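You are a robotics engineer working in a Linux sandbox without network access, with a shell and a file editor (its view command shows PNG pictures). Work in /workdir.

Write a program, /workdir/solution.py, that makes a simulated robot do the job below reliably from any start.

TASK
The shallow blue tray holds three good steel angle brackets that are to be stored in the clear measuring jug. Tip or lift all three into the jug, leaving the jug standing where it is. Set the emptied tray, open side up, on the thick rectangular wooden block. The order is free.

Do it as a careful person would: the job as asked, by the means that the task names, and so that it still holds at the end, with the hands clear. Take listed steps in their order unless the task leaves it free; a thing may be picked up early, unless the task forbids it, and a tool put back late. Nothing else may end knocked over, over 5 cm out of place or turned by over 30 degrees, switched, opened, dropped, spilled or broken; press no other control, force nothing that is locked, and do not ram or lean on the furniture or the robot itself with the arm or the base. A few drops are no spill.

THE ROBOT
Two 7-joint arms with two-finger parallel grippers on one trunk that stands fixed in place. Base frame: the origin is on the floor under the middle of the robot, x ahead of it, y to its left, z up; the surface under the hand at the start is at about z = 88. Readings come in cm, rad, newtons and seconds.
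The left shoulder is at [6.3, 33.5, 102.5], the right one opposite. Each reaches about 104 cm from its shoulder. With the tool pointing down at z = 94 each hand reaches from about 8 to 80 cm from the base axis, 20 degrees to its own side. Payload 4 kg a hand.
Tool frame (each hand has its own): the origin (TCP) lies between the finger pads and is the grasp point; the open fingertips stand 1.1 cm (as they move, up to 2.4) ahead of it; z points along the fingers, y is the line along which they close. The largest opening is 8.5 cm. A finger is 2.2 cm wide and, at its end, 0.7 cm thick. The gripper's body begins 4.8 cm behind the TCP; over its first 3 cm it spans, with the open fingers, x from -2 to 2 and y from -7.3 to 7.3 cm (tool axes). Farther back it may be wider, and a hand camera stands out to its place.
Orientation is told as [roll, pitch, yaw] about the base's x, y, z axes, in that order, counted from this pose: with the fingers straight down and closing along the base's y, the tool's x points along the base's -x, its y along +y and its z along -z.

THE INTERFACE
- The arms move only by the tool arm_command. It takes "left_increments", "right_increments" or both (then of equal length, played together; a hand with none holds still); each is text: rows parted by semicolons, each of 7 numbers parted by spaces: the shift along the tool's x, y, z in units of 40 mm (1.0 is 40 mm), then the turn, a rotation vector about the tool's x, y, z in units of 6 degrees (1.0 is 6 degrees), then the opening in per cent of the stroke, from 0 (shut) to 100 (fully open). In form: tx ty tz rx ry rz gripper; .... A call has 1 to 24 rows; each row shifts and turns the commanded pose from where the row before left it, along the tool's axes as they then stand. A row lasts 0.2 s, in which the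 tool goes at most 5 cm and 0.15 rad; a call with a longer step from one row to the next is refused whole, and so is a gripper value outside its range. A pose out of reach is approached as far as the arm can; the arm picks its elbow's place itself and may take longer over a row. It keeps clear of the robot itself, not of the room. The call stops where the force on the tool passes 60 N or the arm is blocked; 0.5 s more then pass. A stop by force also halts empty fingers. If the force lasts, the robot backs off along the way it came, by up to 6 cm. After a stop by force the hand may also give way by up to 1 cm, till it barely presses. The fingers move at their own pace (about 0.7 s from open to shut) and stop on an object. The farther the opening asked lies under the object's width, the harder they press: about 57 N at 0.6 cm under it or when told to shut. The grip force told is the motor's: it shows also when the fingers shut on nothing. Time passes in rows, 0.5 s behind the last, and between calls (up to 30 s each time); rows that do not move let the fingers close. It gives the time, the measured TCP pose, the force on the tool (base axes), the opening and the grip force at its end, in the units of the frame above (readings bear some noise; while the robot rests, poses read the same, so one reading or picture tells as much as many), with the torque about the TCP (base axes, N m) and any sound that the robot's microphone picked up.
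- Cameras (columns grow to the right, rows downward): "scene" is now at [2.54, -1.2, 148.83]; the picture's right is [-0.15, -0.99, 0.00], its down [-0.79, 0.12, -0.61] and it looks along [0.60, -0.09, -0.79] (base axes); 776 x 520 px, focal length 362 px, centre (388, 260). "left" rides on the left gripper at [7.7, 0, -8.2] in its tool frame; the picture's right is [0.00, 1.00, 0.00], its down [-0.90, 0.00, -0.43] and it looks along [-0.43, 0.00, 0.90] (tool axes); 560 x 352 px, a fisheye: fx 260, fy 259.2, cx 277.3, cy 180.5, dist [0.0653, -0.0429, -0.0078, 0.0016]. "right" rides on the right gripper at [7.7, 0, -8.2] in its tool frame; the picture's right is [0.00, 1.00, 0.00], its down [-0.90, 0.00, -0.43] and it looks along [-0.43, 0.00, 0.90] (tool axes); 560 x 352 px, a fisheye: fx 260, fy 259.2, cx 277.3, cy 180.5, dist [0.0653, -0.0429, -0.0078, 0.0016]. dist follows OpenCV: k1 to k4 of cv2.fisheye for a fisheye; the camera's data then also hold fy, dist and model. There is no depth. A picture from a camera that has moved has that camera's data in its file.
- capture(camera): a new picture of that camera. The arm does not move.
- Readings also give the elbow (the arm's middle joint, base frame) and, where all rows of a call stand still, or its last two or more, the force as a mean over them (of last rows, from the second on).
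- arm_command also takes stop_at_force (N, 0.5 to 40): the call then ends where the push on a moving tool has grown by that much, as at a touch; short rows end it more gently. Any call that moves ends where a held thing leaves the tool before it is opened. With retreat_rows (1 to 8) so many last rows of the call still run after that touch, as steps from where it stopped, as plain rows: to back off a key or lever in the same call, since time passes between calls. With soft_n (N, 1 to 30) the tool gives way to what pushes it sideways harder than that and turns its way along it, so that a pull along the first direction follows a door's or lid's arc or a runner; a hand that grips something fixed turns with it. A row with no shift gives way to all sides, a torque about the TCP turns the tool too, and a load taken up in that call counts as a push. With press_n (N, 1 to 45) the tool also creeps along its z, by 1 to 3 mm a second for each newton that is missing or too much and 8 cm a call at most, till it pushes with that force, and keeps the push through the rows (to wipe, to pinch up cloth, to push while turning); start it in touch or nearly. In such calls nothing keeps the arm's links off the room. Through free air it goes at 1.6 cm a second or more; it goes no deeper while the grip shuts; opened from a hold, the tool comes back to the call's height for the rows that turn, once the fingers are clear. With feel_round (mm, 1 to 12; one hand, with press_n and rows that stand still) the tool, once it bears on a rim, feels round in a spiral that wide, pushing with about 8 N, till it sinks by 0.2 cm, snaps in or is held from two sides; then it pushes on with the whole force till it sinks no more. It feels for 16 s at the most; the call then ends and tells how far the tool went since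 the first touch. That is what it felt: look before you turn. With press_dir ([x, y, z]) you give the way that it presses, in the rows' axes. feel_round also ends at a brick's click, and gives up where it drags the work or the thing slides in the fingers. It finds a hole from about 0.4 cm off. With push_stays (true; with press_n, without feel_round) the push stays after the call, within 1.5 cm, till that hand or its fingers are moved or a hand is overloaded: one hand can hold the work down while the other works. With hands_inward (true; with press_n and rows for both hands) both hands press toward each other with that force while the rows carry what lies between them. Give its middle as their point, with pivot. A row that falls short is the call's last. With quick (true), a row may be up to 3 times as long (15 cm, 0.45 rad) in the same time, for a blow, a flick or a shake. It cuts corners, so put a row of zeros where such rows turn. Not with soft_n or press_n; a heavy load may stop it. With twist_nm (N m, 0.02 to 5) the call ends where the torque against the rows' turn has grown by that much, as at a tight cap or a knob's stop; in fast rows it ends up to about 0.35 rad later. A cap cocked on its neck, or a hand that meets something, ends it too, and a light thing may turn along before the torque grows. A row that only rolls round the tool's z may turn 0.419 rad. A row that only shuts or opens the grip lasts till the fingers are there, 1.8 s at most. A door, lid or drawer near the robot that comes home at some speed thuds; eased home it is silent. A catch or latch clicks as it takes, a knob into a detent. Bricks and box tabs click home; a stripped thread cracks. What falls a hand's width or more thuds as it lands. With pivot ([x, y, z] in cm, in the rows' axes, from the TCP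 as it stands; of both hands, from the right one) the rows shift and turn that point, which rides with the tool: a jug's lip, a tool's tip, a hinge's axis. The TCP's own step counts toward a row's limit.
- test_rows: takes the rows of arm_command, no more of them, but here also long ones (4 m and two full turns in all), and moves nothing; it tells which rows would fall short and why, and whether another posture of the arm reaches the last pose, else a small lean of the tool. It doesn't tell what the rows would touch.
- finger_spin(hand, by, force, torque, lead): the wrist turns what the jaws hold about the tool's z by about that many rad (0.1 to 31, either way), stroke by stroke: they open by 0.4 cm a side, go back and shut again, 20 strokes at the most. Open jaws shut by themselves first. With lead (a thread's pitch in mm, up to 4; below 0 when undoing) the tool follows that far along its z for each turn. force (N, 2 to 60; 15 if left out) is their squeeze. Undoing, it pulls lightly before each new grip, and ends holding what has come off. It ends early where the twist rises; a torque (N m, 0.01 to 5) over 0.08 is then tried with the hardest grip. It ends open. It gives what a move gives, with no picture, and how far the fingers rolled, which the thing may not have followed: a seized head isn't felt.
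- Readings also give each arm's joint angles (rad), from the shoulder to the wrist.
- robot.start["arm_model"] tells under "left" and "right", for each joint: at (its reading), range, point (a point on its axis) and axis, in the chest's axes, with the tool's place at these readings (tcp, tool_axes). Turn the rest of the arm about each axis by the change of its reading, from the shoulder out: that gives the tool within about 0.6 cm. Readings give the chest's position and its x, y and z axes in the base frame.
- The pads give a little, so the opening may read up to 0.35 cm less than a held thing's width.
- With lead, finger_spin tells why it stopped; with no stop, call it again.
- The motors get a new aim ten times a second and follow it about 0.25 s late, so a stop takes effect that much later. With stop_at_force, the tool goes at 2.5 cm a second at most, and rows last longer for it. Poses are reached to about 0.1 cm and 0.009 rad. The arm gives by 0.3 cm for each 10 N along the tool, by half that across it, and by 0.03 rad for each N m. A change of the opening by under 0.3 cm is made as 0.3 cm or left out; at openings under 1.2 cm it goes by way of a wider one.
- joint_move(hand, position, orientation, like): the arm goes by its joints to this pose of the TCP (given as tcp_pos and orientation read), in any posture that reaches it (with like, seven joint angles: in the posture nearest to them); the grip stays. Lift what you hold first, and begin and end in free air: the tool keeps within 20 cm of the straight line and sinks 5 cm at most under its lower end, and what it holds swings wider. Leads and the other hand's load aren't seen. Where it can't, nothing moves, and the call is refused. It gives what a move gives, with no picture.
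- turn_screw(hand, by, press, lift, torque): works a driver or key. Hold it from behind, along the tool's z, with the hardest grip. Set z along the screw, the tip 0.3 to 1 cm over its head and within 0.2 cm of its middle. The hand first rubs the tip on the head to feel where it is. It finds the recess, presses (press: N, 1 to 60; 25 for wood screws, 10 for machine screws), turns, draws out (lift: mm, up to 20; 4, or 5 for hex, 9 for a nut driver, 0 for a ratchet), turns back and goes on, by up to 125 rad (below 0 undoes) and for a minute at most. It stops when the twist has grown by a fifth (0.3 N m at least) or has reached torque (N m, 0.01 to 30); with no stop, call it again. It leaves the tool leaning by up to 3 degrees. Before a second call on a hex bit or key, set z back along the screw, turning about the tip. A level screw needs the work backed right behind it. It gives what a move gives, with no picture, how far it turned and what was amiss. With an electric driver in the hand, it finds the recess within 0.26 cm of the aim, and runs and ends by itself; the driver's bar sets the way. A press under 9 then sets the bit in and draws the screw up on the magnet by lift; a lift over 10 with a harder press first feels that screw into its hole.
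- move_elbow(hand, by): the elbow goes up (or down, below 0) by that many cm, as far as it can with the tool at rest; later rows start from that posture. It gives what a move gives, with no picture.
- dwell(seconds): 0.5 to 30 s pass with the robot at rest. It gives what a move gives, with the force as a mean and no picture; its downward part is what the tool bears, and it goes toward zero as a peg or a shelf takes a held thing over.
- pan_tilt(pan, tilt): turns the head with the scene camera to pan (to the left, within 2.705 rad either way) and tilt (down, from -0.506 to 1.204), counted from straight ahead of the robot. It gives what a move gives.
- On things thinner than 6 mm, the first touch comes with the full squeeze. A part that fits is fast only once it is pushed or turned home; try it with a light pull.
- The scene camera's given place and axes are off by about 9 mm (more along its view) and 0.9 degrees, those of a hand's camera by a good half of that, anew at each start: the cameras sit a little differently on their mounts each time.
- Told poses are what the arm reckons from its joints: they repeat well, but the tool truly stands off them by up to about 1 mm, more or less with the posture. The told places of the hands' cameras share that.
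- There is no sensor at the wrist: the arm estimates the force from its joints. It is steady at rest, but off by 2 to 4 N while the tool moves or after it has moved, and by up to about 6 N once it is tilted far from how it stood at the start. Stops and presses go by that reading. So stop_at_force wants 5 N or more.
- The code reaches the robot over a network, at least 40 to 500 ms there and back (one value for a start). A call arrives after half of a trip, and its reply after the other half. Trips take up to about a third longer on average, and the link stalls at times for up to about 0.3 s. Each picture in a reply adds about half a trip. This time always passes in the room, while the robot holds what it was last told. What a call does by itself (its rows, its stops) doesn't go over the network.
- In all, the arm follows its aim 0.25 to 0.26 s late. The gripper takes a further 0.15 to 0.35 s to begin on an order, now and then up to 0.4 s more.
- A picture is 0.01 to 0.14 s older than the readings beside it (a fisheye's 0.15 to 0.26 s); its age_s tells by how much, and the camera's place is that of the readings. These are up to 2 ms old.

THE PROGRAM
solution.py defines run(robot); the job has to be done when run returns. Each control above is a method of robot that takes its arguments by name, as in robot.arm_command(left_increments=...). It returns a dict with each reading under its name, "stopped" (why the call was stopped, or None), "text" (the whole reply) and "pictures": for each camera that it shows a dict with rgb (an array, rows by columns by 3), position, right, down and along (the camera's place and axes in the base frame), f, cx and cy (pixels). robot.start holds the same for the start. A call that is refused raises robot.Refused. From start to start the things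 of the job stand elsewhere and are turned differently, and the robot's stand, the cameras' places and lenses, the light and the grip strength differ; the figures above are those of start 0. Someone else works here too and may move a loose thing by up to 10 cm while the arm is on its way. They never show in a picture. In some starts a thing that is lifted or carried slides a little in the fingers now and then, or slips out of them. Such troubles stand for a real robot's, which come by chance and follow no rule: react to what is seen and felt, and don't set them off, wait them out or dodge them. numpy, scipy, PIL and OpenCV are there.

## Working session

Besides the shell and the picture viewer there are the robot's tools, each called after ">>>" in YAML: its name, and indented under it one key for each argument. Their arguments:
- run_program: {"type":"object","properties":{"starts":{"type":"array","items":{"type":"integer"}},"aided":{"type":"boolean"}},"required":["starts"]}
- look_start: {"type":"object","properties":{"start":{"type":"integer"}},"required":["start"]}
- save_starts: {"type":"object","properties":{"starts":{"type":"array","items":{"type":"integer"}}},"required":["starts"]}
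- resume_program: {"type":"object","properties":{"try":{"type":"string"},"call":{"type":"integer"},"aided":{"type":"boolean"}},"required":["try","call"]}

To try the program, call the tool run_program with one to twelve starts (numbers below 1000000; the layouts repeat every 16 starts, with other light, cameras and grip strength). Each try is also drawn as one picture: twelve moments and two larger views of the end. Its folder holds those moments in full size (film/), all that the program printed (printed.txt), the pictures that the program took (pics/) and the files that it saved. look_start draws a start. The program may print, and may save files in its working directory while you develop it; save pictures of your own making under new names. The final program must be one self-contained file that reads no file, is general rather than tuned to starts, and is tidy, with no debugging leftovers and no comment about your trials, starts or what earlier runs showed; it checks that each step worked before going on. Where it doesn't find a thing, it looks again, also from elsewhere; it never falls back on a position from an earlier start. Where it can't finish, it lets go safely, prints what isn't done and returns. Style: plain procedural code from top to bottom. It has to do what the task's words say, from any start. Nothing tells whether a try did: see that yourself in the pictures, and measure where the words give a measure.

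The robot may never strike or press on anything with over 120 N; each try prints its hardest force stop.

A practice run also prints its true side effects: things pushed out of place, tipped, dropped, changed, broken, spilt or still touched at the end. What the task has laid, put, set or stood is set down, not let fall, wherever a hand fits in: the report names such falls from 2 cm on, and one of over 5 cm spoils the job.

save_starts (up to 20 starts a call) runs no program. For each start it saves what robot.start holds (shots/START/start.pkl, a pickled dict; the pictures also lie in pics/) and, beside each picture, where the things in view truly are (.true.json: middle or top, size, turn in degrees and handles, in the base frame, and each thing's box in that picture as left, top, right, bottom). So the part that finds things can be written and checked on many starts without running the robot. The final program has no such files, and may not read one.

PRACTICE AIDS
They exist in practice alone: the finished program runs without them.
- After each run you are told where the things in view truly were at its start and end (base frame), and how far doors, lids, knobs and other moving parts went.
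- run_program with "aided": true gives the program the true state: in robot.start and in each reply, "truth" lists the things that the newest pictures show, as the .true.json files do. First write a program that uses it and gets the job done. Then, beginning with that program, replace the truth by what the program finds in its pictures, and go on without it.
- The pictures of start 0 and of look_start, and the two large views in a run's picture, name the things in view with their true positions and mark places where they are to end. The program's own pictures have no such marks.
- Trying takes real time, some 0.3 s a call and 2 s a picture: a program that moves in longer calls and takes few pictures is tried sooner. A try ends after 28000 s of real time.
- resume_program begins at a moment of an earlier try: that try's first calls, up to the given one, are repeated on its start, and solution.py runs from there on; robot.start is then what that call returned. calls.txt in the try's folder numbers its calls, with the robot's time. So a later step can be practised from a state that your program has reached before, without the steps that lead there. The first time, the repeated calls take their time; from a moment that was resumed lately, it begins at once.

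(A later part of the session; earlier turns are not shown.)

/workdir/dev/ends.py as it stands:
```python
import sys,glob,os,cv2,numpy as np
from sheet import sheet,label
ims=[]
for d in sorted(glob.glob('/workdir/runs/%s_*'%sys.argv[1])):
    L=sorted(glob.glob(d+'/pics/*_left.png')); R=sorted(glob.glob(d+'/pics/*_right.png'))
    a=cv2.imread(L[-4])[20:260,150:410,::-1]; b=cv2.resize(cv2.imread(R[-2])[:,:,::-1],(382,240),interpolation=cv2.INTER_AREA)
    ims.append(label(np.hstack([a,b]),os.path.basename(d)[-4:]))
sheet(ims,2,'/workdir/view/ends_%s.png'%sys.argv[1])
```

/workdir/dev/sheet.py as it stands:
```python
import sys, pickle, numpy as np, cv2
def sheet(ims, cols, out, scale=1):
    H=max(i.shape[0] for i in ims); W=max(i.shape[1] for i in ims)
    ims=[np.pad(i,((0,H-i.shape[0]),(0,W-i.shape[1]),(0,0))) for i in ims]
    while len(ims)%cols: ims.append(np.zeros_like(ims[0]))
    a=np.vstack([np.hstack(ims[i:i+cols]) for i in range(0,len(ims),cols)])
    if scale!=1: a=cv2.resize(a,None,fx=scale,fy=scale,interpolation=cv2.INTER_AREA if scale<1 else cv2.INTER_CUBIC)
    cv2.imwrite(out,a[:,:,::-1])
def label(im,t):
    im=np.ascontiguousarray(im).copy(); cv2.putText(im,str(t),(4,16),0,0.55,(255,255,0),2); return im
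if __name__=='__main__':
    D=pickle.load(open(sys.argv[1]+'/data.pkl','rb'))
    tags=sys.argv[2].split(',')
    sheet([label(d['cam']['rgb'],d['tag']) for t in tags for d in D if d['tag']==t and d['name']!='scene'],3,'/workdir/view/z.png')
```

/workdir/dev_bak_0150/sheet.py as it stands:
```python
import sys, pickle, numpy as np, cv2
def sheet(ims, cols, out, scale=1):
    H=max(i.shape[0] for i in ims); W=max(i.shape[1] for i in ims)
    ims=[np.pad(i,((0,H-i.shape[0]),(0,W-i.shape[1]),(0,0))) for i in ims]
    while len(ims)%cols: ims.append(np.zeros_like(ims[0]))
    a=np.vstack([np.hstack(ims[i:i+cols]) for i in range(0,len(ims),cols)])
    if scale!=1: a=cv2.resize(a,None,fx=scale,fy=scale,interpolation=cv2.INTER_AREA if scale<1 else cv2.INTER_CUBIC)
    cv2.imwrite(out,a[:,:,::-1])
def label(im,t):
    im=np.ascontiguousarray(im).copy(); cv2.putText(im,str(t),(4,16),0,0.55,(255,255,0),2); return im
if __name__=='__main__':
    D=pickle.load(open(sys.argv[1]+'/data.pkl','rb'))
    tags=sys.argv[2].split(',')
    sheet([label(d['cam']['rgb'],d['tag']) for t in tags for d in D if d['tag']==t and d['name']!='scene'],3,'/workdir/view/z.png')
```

View /workdir/view/ends_020.png

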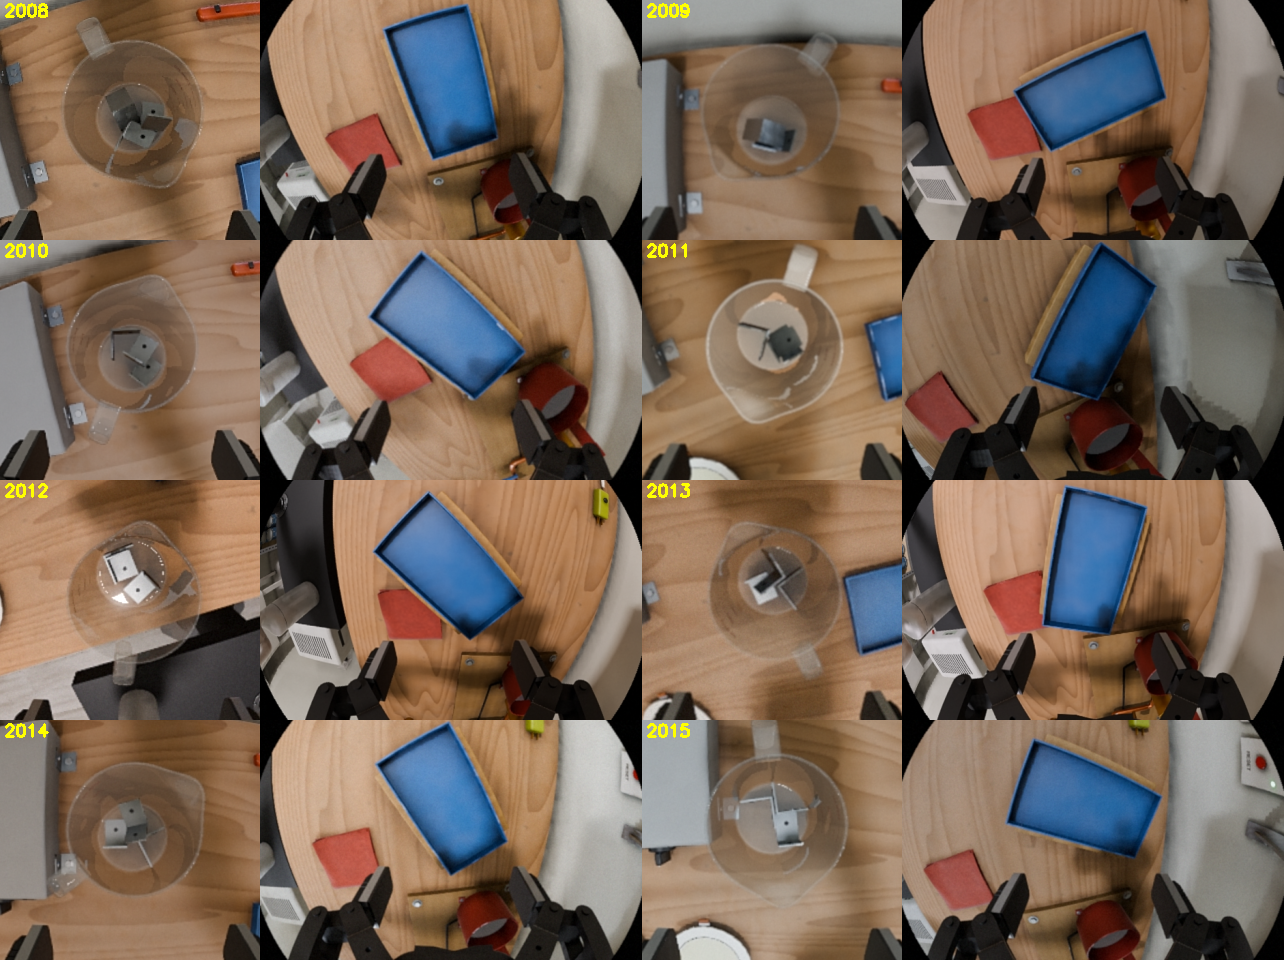

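>>> run_program:
  starts: [3008,3009,3010,3011,3012,3013,3014,3015]

```text
start 3008: the program ran to its end; ended at 234 s after 122 calls; force stops 0; side effects: none; picture: runs/021_start3008/film.png
truly, at the start (base frame, cm): angle bracket middle [46.7, -16.2, 90.3], turned -106.0 degrees; measuring jug middle [34.7, 13.7, 95.2], turned -82.0 degrees; angle bracket middle [46.0, -9.0, 90.3], turned 180.0 degrees; angle bracket middle [44.6, -3.5, 90.3], turned -91.0 degrees; hinge tray middle [46.0, -9.0, 89.0], turned -90.0 degrees; butcher block sample middle [66.0, -35.7, 89.9], turned -179.0 degrees; red shop rag middle [36.0, -45.0, 88.3], its own corners [[41.5, -38.4, 88.1], [40.9, -38.3, 88.3], [40.9, -38.7, 88.4], [41.4, -39.0, 88.6]], 27% lying open; spare wafer downlight middle [34.0, 35.0, 88.8], turned 180.0 degrees
truly, at the end (base frame, cm): angle bracket middle [35.9, 16.0, 90.8], turned 145.0 degrees; measuring jug middle [34.8, 13.9, 95.2], turned -82.0 degrees; angle bracket middle [33.4, 14.8, 90.6], turned -79.0 degrees; angle bracket middle [33.3, 14.8, 90.4], turned 112.0 degrees; hinge tray middle [66.2, -35.7, 92.8], turned -179.0 degrees; butcher block sample middle [66.0, -35.7, 89.9], turned -179.0 degrees; test pump lever middle [50.4, -72.0, 111.3], turned to -0.0 degrees (shut 0.0, open 32.0); spare wafer downlight middle [34.0, 52.0, 88.8], turned 180.0 degrees; range hood fan rotor middle [52.0, 63.6, 94.5], turned to -0.0 degrees (shut 0.0, open 360.0); red shop rag middle [36.0, -45.0, 88.3], its own corners [[41.5, -38.4, 88.1], [40.9, -38.3, 88.3], [40.9, -38.7, 88.4], [41.4, -39.0, 88.6]], 27% lying open; downlight test switch middle [52.7, 51.0, 90.6], turned to -0.0 degrees (shut 0.0, open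 48.0); spare wafer downlight middle [34.0, 35.0, 88.8], turned 180.0 degrees; light colour dial middle [52.9, 39.0, 91.0], turned to 0.0 degrees (shut 0.0, open 120.0); test pump piston middle [64.0, -72.0, 102.5], slid to 0.0 (shut 0.0, open 3.0); blue ball valve middle [75.9, -46.5, 123.5], turned -84.0 degrees; blue ball valve lever middle [76.2, -50.0, 126.2], turned to -0.0 degrees (shut 90.0, open 0.0)
truly, parts that move: range hood fan rotor turns from 0 (shut) to 360 (open) degrees: -0 at the start, -0 to -0 on the way, -0 at the end; downlight test switch turns from 0 (shut) to 48 (open) degrees: -0 at the start, -0 to -0 on the way, -0 at the end; light colour dial turns from 0 (shut) to 120 (open) degrees: 0 at the start, 0 to 0 on the way, 0 at the end; range hood fan dial turns from 0 (shut) to 120 (open) degrees: 0 at the start, 0 to 0 on the way, 0 at the end; test pump lever turns from 0 (shut) to 32 (open) degrees: -0 at the start, -0 to -0 on the way, -0 at the end; test pump piston slides from 0 (shut) to 30 (open) mm: 0 at the start, 0 to 0 on the way, 0 at the end; blue ball valve lever turns from 90 (shut) to 0 (open) degrees: -0 at the start, -0 to -0 on the way, -0 at the end; labels drawer slides from 0 (shut) to 125 (open) mm: 0 at the start, 0 to 0 on the way, 0 at the end
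trying again: the fingers did not close on the tray's wall
done: the brackets are in the jug and the tray stands on the block

start 3009: the program ran to its end; ended at 222 s after 115 calls; force stops 0; side effects: none; picture: runs/021_start3009/film.png
truly, at the start (base frame, cm): angle bracket middle [55.9, -11.6, 90.3], turned 144.0 degrees; measuring jug middle [75.4, 18.3, 95.2], turned -167.0 degrees; angle bracket middle [56.0, -4.0, 90.3], turned 180.0 degrees; angle bracket middle [57.3, 1.1, 90.3], turned 76.0 degrees; hinge tray middle [56.0, -4.0, 89.0], turned -90.0 degrees; butcher block sample middle [53.3, -29.6, 90.1], turned -31.0 degrees; spare wafer downlight middle [44.0, 40.0, 88.8], turned 180.0 degrees
truly, at the end (base frame, cm): angle bracket middle [78.9, 18.3, 90.4], turned -159.0 degrees; measuring jug middle [75.5, 18.4, 95.2], turned -166.0 degrees; angle bracket middle [74.6, 15.8, 89.9], turned -83.0 degrees; angle bracket middle [75.4, 20.4, 90.4], turned 69.0 degrees; hinge tray middle [53.6, -29.8, 93.0], turned -31.0 degrees; butcher block sample middle [53.3, -29.6, 90.1], turned -31.0 degrees; test pump lever middle [60.4, -67.0, 111.3], turned to -0.0 degrees (shut 0.0, open 32.0); spare wafer downlight middle [44.0, 57.0, 88.8], turned 180.0 degrees; spare wafer downlight middle [44.0, 40.0, 88.8], turned 180.0 degrees; red shop rag middle [46.0, -40.3, 88.3], its own corners [[51.4, -33.8, 88.1], [51.0, -33.8, 88.1], [50.9, -34.1, 88.2], [51.5, -34.4, 88.3]], 26% lying open; range hood fan rotor middle [62.0, 68.6, 94.5], turned to -0.0 degrees (shut 0.0, open 360.0); downlight test switch middle [62.7, 56.0, 90.6], turned to -0.0 degrees (shut 0.0, open 48.0); light colour dial middle [62.9, 44.0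, 91.0], turned to 0.0 degrees (shut 0.0, open 120.0)
truly, parts that move: range hood fan rotor turns from 0 (shut) to 360 (open) degrees: -0 at the start, -0 to -0 on the way, -0 at the end; downlight test switch turns from 0 (shut) to 48 (open) degrees: -0 at the start, -0 to -0 on the way, -0 at the end; light colour dial turns from 0 (shut) to 120 (open) degrees: 0 at the start, 0 to 0 on the way, 0 at the end; test pump lever turns from 0 (shut) to 32 (open) degrees: -0 at the start, -0 to -0 on the way, -0 at the end; ground fault reset button slides from 0 (shut) to 4 (open) mm: -0 at the start, -0 to -0 on the way, -0 at the end; ground fault test button slides from 0 (shut) to 4 (open) mm: -0 at the start, -0 to -0 on the way, -0 at the end; outlet tester trip button slides from 0 (shut) to 4 (open) mm: -0 at the start, -0 to -0 on the way, -0 at the end; voltage pen switch turns from 0 (shut) to 48 (open) degrees: -0 at the start, -0 to -0 on the way, -0 at the end
trying again: the bracket is no longer where it was seen
done: the brackets are in the jug and the tray stands on the block

start 3010: the program ran to its end; ended at 254 s after 107 calls; force stops 0; side effects: none; picture: runs/021_start3010/film.png
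truly, at the start (base frame, cm): angle bracket middle [39.7, -1.7, 90.3], turned -128.0 degrees; measuring jug middle [57.4, 36.1, 95.2], turned 52.0 degrees; angle bracket middle [41.0, 6.0, 90.3], turned 180.0 degrees; angle bracket middle [41.0, 12.5, 90.3], turned 180.0 degrees; hinge tray middle [41.0, 6.0, 89.0], turned -90.0 degrees; butcher block sample middle [65.3, -20.0, 89.9], turned 99.0 degrees; red ball valve lever middle [70.5, -22.5, 126.2], turned to 0.0 degrees (shut 90.0, open 0.0); red shop rag middle [31.0, -30.0, 88.3], its own corners [[36.5, -23.4, 88.1], [35.9, -23.3, 88.3], [35.9, -23.7, 88.4], [36.4, -24.0, 88.6]], 27% lying open; blue ball valve middle [70.9, -31.5, 123.5], turned -84.0 degrees; blue ball valve lever middle [71.2, -35.0, 126.2], turned to -0.0 degrees (shut 90.0, open 0.0)
truly, at the end (base frame, cm): angle bracket middle [60.0, 35.7, 89.9], turned -31.0 degrees; measuring jug middle [57.4, 36.2, 95.2], turned 53.0 degrees; angle bracket middle [55.0, 36.7, 90.4], turned 44.0 degrees; angle bracket middle [57.8, 31.5, 89.9], turned -114.0 degrees; hinge tray middle [65.5, -19.7, 92.8], turned -79.0 degrees; butcher block sample middle [65.3, -20.0, 89.9], turned 99.0 degrees; test pump lever middle [45.4, -57.0, 111.3], turned to -0.0 degrees (shut 0.0, open 32.0); test pump piston middle [59.0, -57.0, 102.5], slid to 0.0 (shut 0.0, open 3.0); light colour dial middle [47.9, 54.0, 91.0], turned to 0.0 degrees (shut 0.0, open 120.0); spare wafer downlight middle [29.0, 50.0, 88.8], turned 180.0 degrees; yellow ball valve lever middle [70.6, -47.5, 126.2], turned to -0.0 degrees (shut 90.0, open 0.0); spare red ball valve middle [70.9, -56.5, 123.5], turned -97.0 degrees; spare red ball valve lever middle [70.5, -60.0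, 126.2], turned to 0.0 degrees (shut 90.0, open 0.0); yellow ball valve middle [70.9, -44.0, 123.5], turned -94.0 degrees; downlight test switch middle [47.7, 66.0, 90.6], turned to -0.0 degrees (shut 0.0, open 48.0); test pump bleed valve middle [44.9, -73.0, 93.4], turned to 0.0 degrees (shut 0.0, open 90.0)
truly, parts that move: red ball valve lever turns from 90 (shut) to 0 (open) degrees: 0 at the start, 0 to 0 on the way, 0 at the end; blue ball valve lever turns from 90 (shut) to 0 (open) degrees: -0 at the start, -0 to -0 on the way, -0 at the end; light colour dial turns from 0 (shut) to 120 (open) degrees: 0 at the start, 0 to 0 on the way, 0 at the end; downlight test switch turns from 0 (shut) to 48 (open) degrees: -0 at the start, -0 to -0 on the way, -0 at the end; range hood fan rotor turns from 0 (shut) to 360 (open) degrees: -0 at the start, -0 to -0 on the way, -0 at the end; test pump lever turns from 0 (shut) to 32 (open) degrees: -0 at the start, -0 to -0 on the way, -0 at the end; test pump piston slides from 0 (shut) to 30 (open) mm: 0 at the start, 0 to 0 on the way, 0 at the end; test pump bleed valve turns from 0 (shut) to 90 (open) degrees: 0 at the start, 0 to 0 on the way, 0 at the end
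done: the brackets are in the jug and the tray stands on the block

start 3011: the program ran to its end; ended at 260 s after 123 calls; force stops 0; side effects: none; picture: runs/021_start3011/film.png
truly, at the start (base frame, cm): angle bracket middle [52.0, -16.2, 90.3], turned 65.0 degrees; measuring jug middle [60.0, 15.4, 95.2], turned 175.0 degrees; angle bracket middle [51.0, -9.0, 90.3], turned 180.0 degrees; angle bracket middle [47.6, -2.4, 90.3], turned -60.0 degrees; hinge tray middle [51.0, -9.0, 89.0], turned -90.0 degrees; butcher block sample middle [69.8, -42.0, 89.9], turned 3.0 degrees; spare wafer downlight middle [39.0, 35.0, 88.8], turned -180.0 degrees; red shop rag middle [41.0, -45.0, 88.3], its own corners [[46.5, -38.4, 88.1], [45.9, -38.3, 88.3], [45.9, -38.7, 88.4], [46.4, -39.0, 88.6]], 27% lying open
truly, at the end (base frame, cm): angle bracket middle [61.0, 18.4, 89.9], turned 47.0 degrees; measuring jug middle [59.9, 15.7, 95.2], turned 174.0 degrees; angle bracket middle [61.9, 13.2, 90.4], turned 179.0 degrees; angle bracket middle [61.2, 14.4, 90.7], turned 89.0 degrees; hinge tray middle [69.5, -41.9, 92.8], turned -177.0 degrees; butcher block sample middle [69.8, -42.0, 89.9], turned 3.0 degrees; test pump lever middle [55.5, -72.0, 111.3], turned to -0.0 degrees (shut 0.0, open 32.0); spare wafer downlight middle [39.0, 52.0, 88.8], turned -180.0 degrees; red shop rag middle [41.0, -45.0, 88.3], its own corners [[46.5, -38.4, 88.1], [45.9, -38.3, 88.3], [45.9, -38.7, 88.4], [46.4, -39.0, 88.6]], 27% lying open; range hood fan rotor middle [57.0, 63.6, 94.5], turned to -0.0 degrees (shut 0.0, open 360.0); spare wafer downlight middle [39.0, 35.0, 88.8], turned -180.0 degrees; downlight test switch middle [57.7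, 51.0, 90.6], turned to -0.0 degrees (shut 0.0, open 48.0); light colour dial middle [57.9, 39.0, 91.0], turned to 0.0 degrees (shut 0.0, open 120.0); range hood fan dial middle [41.9, 81.0, 94.5], turned to 0.0 degrees (shut 0.0, open 120.0); test pump piston middle [69.0, -72.0, 102.5], slid to 0.0 (shut 0.0, open 3.0)
truly, parts that move: range hood fan rotor turns from 0 (shut) to 360 (open) degrees: -0 at the start, -0 to -0 on the way, -0 at the end; downlight test switch turns from 0 (shut) to 48 (open) degrees: -0 at the start, -0 to -0 on the way, -0 at the end; light colour dial turns from 0 (shut) to 120 (open) degrees: 0 at the start, 0 to 0 on the way, 0 at the end; range hood fan dial turns from 0 (shut) to 120 (open) degrees: 0 at the start, 0 to 0 on the way, 0 at the end; test pump lever turns from 0 (shut) to 32 (open) degrees: -0 at the start, -0 to -0 on the way, -0 at the end; test pump piston slides from 0 (shut) to 30 (open) mm: 0 at the start, 0 to 0 on the way, 0 at the end; ground fault reset button slides from 0 (shut) to 4 (open) mm: -0 at the start, -0 to -0 on the way, -0 at the end; ground fault test button slides from 0 (shut) to 4 (open) mm: -0 at the start, -0 to -0 on the way, -0 at the end
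trying again: left hand: stopped in row 5 (left hand): the held thing left the tool; the commanded pose is now the measured one
done: the brackets are in the jug and the tray stands on the block

start 3012: the program ran to its end; ended at 210 s after 105 calls; force stops 0; side effects: none; picture: runs/021_start3012/film.png
truly, at the start (base frame, cm): angle bracket middle [48.1, -6.5, 90.3], turned 65.0 degrees; measuring jug middle [64.6, 29.9, 95.2], turned 130.0 degrees; angle bracket middle [51.0, 1.0, 90.3], turned 180.0 degrees; angle bracket middle [52.7, 9.3, 90.3], turned -7.0 degrees; hinge tray middle [51.0, 1.0, 89.0], turned -90.0 degrees; butcher block sample middle [63.4, -23.5, 89.9], turned 168.0 degrees; red shop rag middle [41.0, -35.0, 88.3], its own corners [[46.5, -28.4, 88.1], [45.9, -28.3, 88.3], [45.9, -28.7, 88.4], [46.4, -29.0, 88.6]], 27% lying open
truly, at the end (base frame, cm): angle bracket middle [65.9, 27.5, 90.8], turned -62.0 degrees; measuring jug middle [64.6, 29.8, 95.2], turned 131.0 degrees; angle bracket middle [65.2, 30.8, 90.6], turned -113.0 degrees; angle bracket middle [66.9, 30.9, 90.4], turned 168.0 degrees; hinge tray middle [63.6, -23.5, 92.8], turned -11.0 degrees; butcher block sample middle [63.4, -23.5, 89.9], turned 168.0 degrees; test pump lever middle [55.4, -62.0, 111.3], turned to -0.0 degrees (shut 0.0, open 32.0); spare wafer downlight middle [39.0, 45.0, 88.8], turned 180.0 degrees; spare wafer downlight middle [39.0, 62.0, 88.8], turned 180.0 degrees; light colour dial middle [57.9, 49.0, 91.0], turned to 0.0 degrees (shut 0.0, open 120.0); red shop rag middle [41.0, -35.0, 88.3], its own corners [[46.5, -28.4, 88.1], [45.9, -28.3, 88.3], [45.9, -28.7, 88.4], [46.4, -29.0, 88.6]],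 27% lying open; test pump piston middle [69.0, -62.0, 102.5], slid to 0.0 (shut 0.0, open 3.0); downlight test switch middle [57.7, 61.0, 90.6], turned to -0.0 degrees (shut 0.0, open 48.0); range hood fan rotor middle [57.0, 73.6, 94.5], turned to -0.0 degrees (shut 0.0, open 360.0); push-fit test cap middle [37.0, -79.0, 89.4], turned 180.0 degrees; test pump bleed valve middle [54.9, -78.0, 93.4], turned to 0.0 degrees (shut 0.0, open 90.0)
truly, parts that move: light colour dial turns from 0 (shut) to 120 (open) degrees: 0 at the start, 0 to 0 on the way, 0 at the end; downlight test switch turns from 0 (shut) to 48 (open) degrees: -0 at the start, -0 to -0 on the way, -0 at the end; range hood fan rotor turns from 0 (shut) to 360 (open) degrees: -0 at the start, -0 to -0 on the way, -0 at the end; test pump lever turns from 0 (shut) to 32 (open) degrees: -0 at the start, -0 to -0 on the way, -0 at the end; test pump piston slides from 0 (shut) to 30 (open) mm: 0 at the start, 0 to 0 on the way, 0 at the end; test cap release tab turns from 0 (shut) to 14 (open) degrees: -0 at the start, -0 to -0 on the way, -0 at the end; ground fault reset button slides from 0 (shut) to 4 (open) mm: -0 at the start, -0 to -0 on the way, -0 at the end; ground fault test button slides from 0 (shut) to 4 (open) mm: -0 at the start, -0 to -0 on the way, -0 at the end
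done: the brackets are in the jug and the tray stands on the block

start 3013: the program ran to its end; ended at 200 s after 106 calls; force stops 0; side effects: none; picture: runs/021_start3013/film.png
truly, at the start (base frame, cm): angle bracket middle [59.2, 4.3, 90.3], turned -79.0 degrees; measuring jug middle [46.7, 33.0, 95.2], turned -83.0 degrees; angle bracket middle [56.0, 11.0, 90.3], turned 180.0 degrees; angle bracket middle [55.0, 18.7, 90.3], turned 58.0 degrees; hinge tray middle [56.0, 11.0, 89.0], turned -90.0 degrees; butcher block sample middle [65.8, -21.6, 89.9], turned 26.0 degrees; red shop rag middle [46.0, -25.0, 88.3], its own corners [[51.5, -18.4, 88.1], [50.9, -18.3, 88.3], [50.9, -18.7, 88.4], [51.4, -19.0, 88.6]], 27% lying open
truly, at the end (base frame, cm): angle bracket middle [47.6, 37.6, 89.9], turned 22.0 degrees; measuring jug middle [46.7, 33.0, 95.2], turned -83.0 degrees; angle bracket middle [49.5, 32.6, 89.9], turned -80.0 degrees; angle bracket middle [43.7, 35.0, 89.9], turned 101.0 degrees; hinge tray middle [65.6, -21.4, 92.8], turned -153.0 degrees; butcher block sample middle [65.8, -21.6, 89.9], turned 26.0 degrees; test pump lever middle [60.5, -52.0, 111.3], turned to -0.0 degrees (shut 0.0, open 32.0); spare wafer downlight middle [44.0, 55.0, 88.8], turned 180.0 degrees; test cap release tab middle [40.3, -69.0, 89.4], turned to -0.0 degrees (shut 0.0, open 14.0); push-fit test cap middle [42.0, -69.0, 89.4], turned 180.0 degrees; spare wafer downlight middle [44.0, 72.0, 88.8], turned 180.0 degrees; test pump bleed valve middle [59.9, -68.0, 93.4], turned to 0.0 degrees (shut 0.0, open 90.0); light colour dial middle [63.0, 59.0, 91.0], turned to 0.0 degrees (shut 0.0, open 120.0); test pump piston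 middle [74.0, -52.0, 102.5], slid to 0.0 (shut 0.0, open 3.0); test stub union wing nut middle [62.0, -74.0, 95.4], turned to 90.0 degrees (shut 0.0, open 90.0)
truly, parts that move: light colour dial turns from 0 (shut) to 120 (open) degrees: 0 at the start, 0 to 0 on the way, 0 at the end; test pump lever turns from 0 (shut) to 32 (open) degrees: -0 at the start, -0 to -0 on the way, -0 at the end; test cap release tab turns from 0 (shut) to 14 (open) degrees: -0 at the start, -0 to -0 on the way, -0 at the end; test pump bleed valve turns from 0 (shut) to 90 (open) degrees: 0 at the start, 0 to 0 on the way, 0 at the end; test pump piston slides from 0 (shut) to 30 (open) mm: 0 at the start, 0 to 0 on the way, 0 at the end; test stub union wing nut turns from 0 (shut) to 90 (open) degrees: 90 at the start, 90 to 90 on the way, 90 at the end; ground fault reset button slides from 0 (shut) to 4 (open) mm: -0 at the start, -0 to -0 on the way, -0 at the end; ground fault test button slides from 0 (shut) to 4 (open) mm: -0 at the start, -0 to -0 on the way, -0 at the end
done: the brackets are in the jug and the tray stands on the block

start 3014: the program ran to its end; ended at 251 s after 107 calls; force stops 0; side effects: none; picture: runs/021_start3014/film.png
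truly, at the start (base frame, cm): angle bracket middle [48.8, 3.2, 90.3], turned 118.0 degrees; measuring jug middle [42.4, 39.4, 95.2], turned -3.0 degrees; angle bracket middle [51.0, 11.0, 90.3], turned 180.0 degrees; angle bracket middle [48.9, 19.1, 90.3], turned -97.0 degrees; hinge tray middle [51.0, 11.0, 89.0], turned -90.0 degrees; butcher block sample middle [58.2, -14.7, 89.9], turned 149.0 degrees; red shop rag middle [41.0, -25.0, 88.3], its own corners [[46.5, -18.4, 88.1], [45.9, -18.3, 88.3], [45.9, -18.7, 88.4], [46.4, -19.0, 88.6]], 27% lying open; red ball valve middle [80.9, -14.0, 123.5], turned -96.0 degrees
truly, at the end (base frame, cm): angle bracket middle [40.9, 41.1, 90.6], turned -178.0 degrees; measuring jug middle [42.4, 39.5, 95.2], turned -3.0 degrees; angle bracket middle [41.8, 37.9, 90.4], turned 84.0 degrees; angle bracket middle [40.9, 39.7, 90.8], turned -82.0 degrees; hinge tray middle [57.9, -14.7, 92.8], turned -31.0 degrees; butcher block sample middle [58.2, -14.7, 89.9], turned 149.0 degrees; test pump lever middle [55.5, -52.0, 111.3], turned to -0.0 degrees (shut 0.0, open 32.0); spare wafer downlight middle [39.0, 55.0, 88.8], turned 180.0 degrees; push-fit test cap middle [37.0, -69.0, 89.4], turned 180.0 degrees; test pump bleed valve middle [54.9, -68.0, 93.4], turned to 0.0 degrees (shut 0.0, open 90.0); test pump piston middle [69.0, -52.0, 102.5], slid to 0.0 (shut 0.0, open 3.0); light colour dial middle [58.0, 59.0, 91.0], turned to 0.0 degrees (shut 0.0, open 120.0); spare wafer downlight middle [39.0, 72.0, 88.8], turned 180.0 degrees; test stub union wing nut middle [57.0, -74.0, 95.4], turned to 90.0 degrees (shut 0.0, open 90.0); downlight test switch middle [57.8, 71.0, 90.6], turned to -0.0 degrees (shut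 0.0, open 48.0); red shop rag middle [41.0, -25.0, 88.3], its own corners [[46.5, -18.4, 88.1], [45.9, -18.3, 88.3], [45.9, -18.7, 88.4], [46.4, -19.0, 88.6]], 27% lying open
truly, parts that move: light colour dial turns from 0 (shut) to 120 (open) degrees: 0 at the start, 0 to 0 on the way, 0 at the end; downlight test switch turns from 0 (shut) to 48 (open) degrees: -0 at the start, -0 to -0 on the way, -0 at the end; test pump lever turns from 0 (shut) to 32 (open) degrees: -0 at the start, -0 to -0 on the way, -0 at the end; test cap release tab turns from 0 (shut) to 14 (open) degrees: -0 at the start, -0 to -0 on the way, -0 at the end; test pump bleed valve turns from 0 (shut) to 90 (open) degrees: 0 at the start, 0 to 0 on the way, 0 at the end; test pump piston slides from 0 (shut) to 30 (open) mm: 0 at the start, 0 to 0 on the way, 0 at the end; test stub union wing nut turns from 0 (shut) to 90 (open) degrees: 90 at the start, 90 to 90 on the way, 90 at the end; ground fault reset button slides from 0 (shut) to 4 (open) mm: -0 at the start, -0 to -0 on the way, -0 at the end
done: the brackets are in the jug and the tray stands on the block

start 3015: the program ran to its end; ended at 218 s after 107 calls; force stops 0; side effects: none; picture: runs/021_start3015/film.png
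truly, at the start (base frame, cm): angle bracket middle [58.1, -12.0, 90.3], turned 147.0 degrees; measuring jug middle [78.6, 21.8, 95.2], turned -3.0 degrees; angle bracket middle [56.0, -4.0, 90.3], turned 180.0 degrees; angle bracket middle [57.8, 1.9, 90.3], turned 66.0 degrees; hinge tray middle [56.0, -4.0, 89.0], turned -90.0 degrees; butcher block sample middle [56.0, -33.4, 90.2], turned 156.0 degrees; red shop rag middle [46.1, -40.0, 88.3], its own corners [[51.1, -33.7, 88.1], [50.3, -33.5, 88.2], [50.5, -33.6, 88.2], [51.7, -34.1, 88.2]], 26% lying open; spare wafer downlight middle [44.0, 40.0, 88.8], turned 180.0 degrees
truly, at the end (base frame, cm): angle bracket middle [79.5, 22.4, 94.5], turned -170.0 degrees; measuring jug middle [78.6, 21.8, 95.2], turned -3.0 degrees; angle bracket middle [77.4, 22.7, 90.4], turned 168.0 degrees; angle bracket middle [75.9, 22.6, 88.7], turned -29.0 degrees; hinge tray middle [56.0, -33.5, 93.1], turned -24.0 degrees; butcher block sample middle [55.9, -33.4, 90.2], turned 156.0 degrees; test pump lever middle [60.4, -67.0, 111.3], turned to -0.0 degrees (shut 0.0, open 32.0); spare wafer downlight middle [44.0, 57.0, 88.8], turned 180.0 degrees; spare wafer downlight middle [44.0, 40.0, 88.8], turned 180.0 degrees; red shop rag middle [46.1, -40.0, 88.3], its own corners [[51.1, -33.7, 88.1], [50.3, -33.5, 88.1], [50.5, -33.6, 88.2], [51.7, -34.1, 88.2]], 26% lying open; range hood fan rotor middle [62.0, 68.6, 94.5], turned to -0.0 degrees (shut 0.0, open 360.0); downlight test switch middle [62.7, 56.0, 90.6], turned to -0.0 degrees (shut 0.0, open 48.0); light colour dial middle [62.9, 44.0, 91.0], turned to 0.0 degrees (shut 0.0, open 120.0)
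truly, parts that move: range hood fan rotor turns from 0 (shut) to 360 (open) degrees: -0 at the start, -0 to -0 on the way, -0 at the end; downlight test switch turns from 0 (shut) to 48 (open) degrees: -0 at the start, -0 to -0 on the way, -0 at the end; light colour dial turns from 0 (shut) to 120 (open) degrees: 0 at the start, 0 to 0 on the way, 0 at the end; test pump lever turns from 0 (shut) to 32 (open) degrees: -0 at the start, -0 to -0 on the way, -0 at the end; ground fault reset button slides from 0 (shut) to 4 (open) mm: -0 at the start, -0 to -0 on the way, -0 at the end; ground fault test button slides from 0 (shut) to 4 (open) mm: -0 at the start, -0 to -0 on the way, -0 at the end; outlet tester trip button slides from 0 (shut) to 4 (open) mm: -0 at the start, -0 to -0 on the way, -0 at the end; voltage pen switch turns from 0 (shut) to 48 (open) degrees: -0 at the start, -0 to -0 on the way, -0 at the end
done: the brackets are in the jug and the tray stands on the block
```

```bash
cd /workdir/dev; python ends.py 021; cmp ../solution.py final_v2.py && cmp ../solution.py ../runs/021_start3015/solution.py && cmp ../solution.py ../runs/020_start2008/solution.py && echo "same file as tried"; cat ../runs/02[01]_*/printed.txt | sed 's/stopped in row [0-9]* ([a-z ]*): //; s/; the commanded.*//' | sort | uniq -c; echo; grep -l 'left the tool' ../runs/02[01]_*/printed.txt | wc -l; grep -n '#' ../solution.py | grep -v -- '-----' | cut -c1-150; grep -n '^import\|^from\|open(\|sleep\|dwell' ../solution.py
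```

```text
same file as tried
     16 done: the brackets are in the jug and the tray stands on the block
      8 trying again: left hand: the held thing left the tool
      4 trying again: the bracket is no longer where it was seen
      1 trying again: the fingers did not close on the bracket
      1 trying again: the fingers did not close on the tray's wall
      1 trying again: the tray is no longer where it was seen

5
14:TRAY = np.array([11.0, 6.0, 1.0])       # half sizes
17:SHEET = 0.25                            # a bracket has two legs of 4 x 3 cm, this thick
21:SHELVES = [(143.0, 26.0, np.inf), (120.0, 13.0, 0.0)]   # underside, depth from the wall, left end
25:SPINS = (0.3, 5.9)                      # how far the last joint may be turned from its end
27:TIP = 2.4                               # nearly shut fingertips, ahead of the TCP
553:SPOTS = np.array([(0.3, 0, FOLD)] + [(x, y, FOLD) for x in (-1.0, 1.3) for y in (-0.8, 0.8)])  # the hole, bare steel
555:STABLE = unit(np.array([(0, 0, 1), (0, 1, 0), (-1, 0, -1), (1, 0, 0), (0, -1, 0)]))  # "up" in a bracket at rest
746:# Where a bracket is gripped, along which of its axes the fingers close, how thick it is there, and the openings.
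753:# How far the fingertips reach past that place, the most skew and the least room: as a rule, and in a tight spot.
881:LOOKS = [(0.5, 0.4), (1.8, 0.25), (3.1, 0.35)]      # a hand's spin, and how far ahead of the camera the thing lies
882:ON_BENCH = np.array([5, 5, 0.03, 0.002, 0.002, 0.5])   # how far a tray may be from a guess: place and turn
885:CLEAR_BRACKET, CLEAR_JUG, CLEAR_BLOCK, CLEAR_TRAY = 0.37, 0.5, 0.62, 0.7    # the least scores that count as found
887:CLEAR_CHANGE = {"put in": 1.5, "fallen in": 3.0}    # square cm of the jug's floor that one more bracket must change
6:import itertools
8:import cv2
9:import numpy as np
10:from scipy import ndimage
11:from scipy.spatial.transform import Rotation
```

View /workdir/view/ends_021.png

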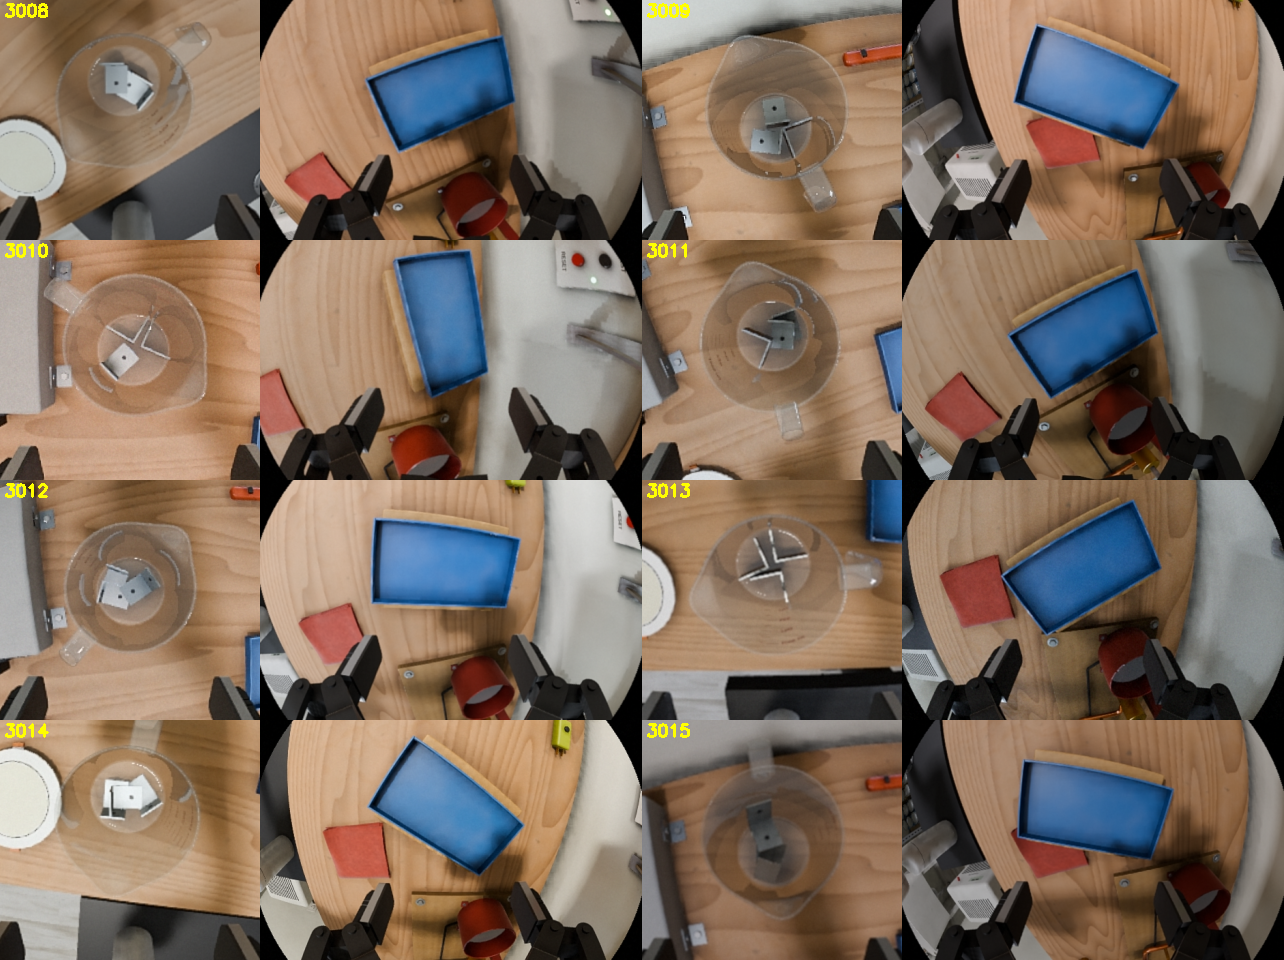

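View /workdir/runs/021_start3015/film.png

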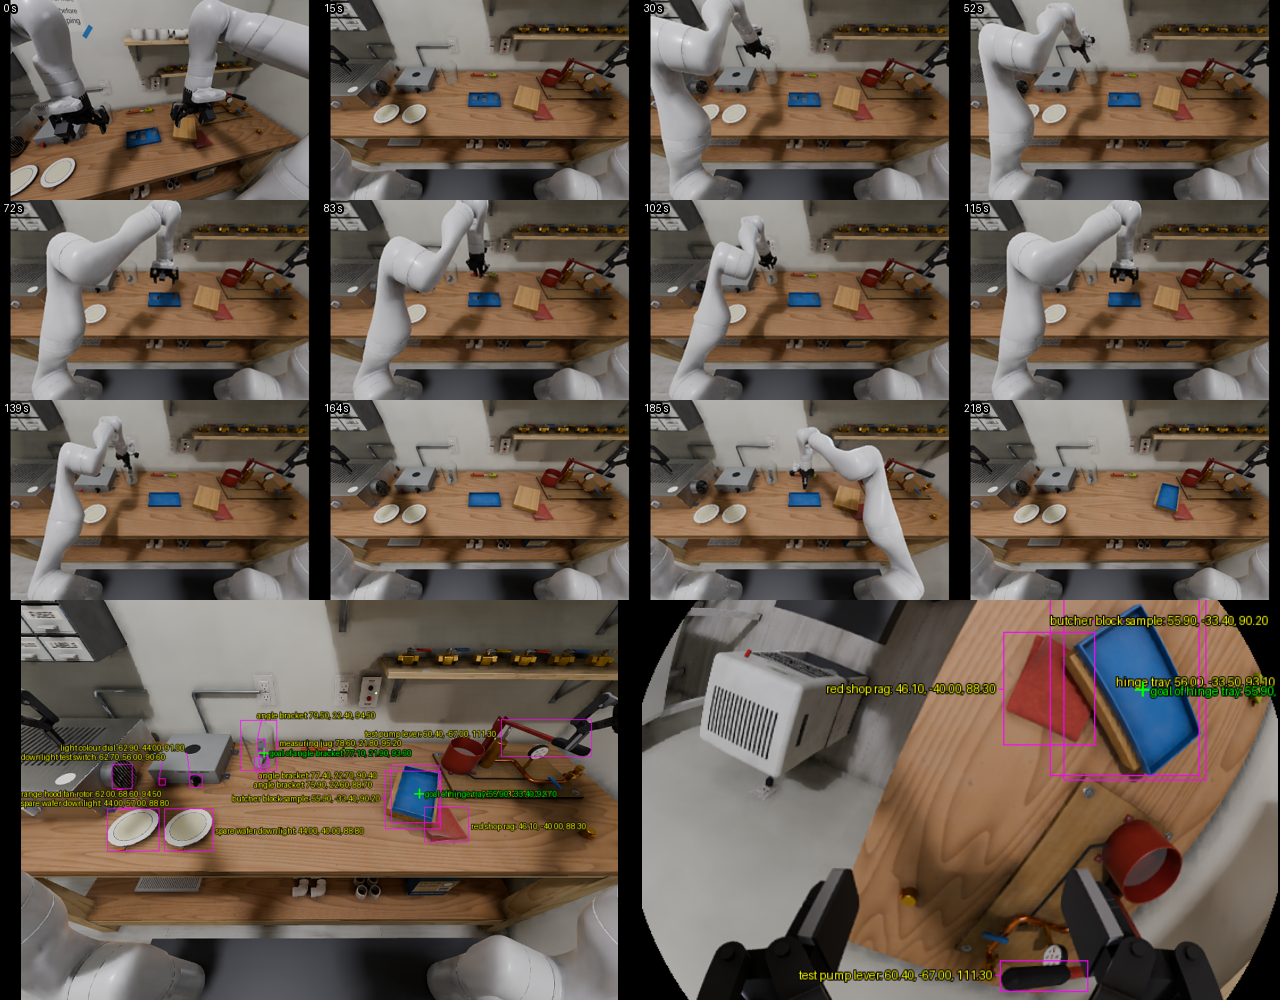

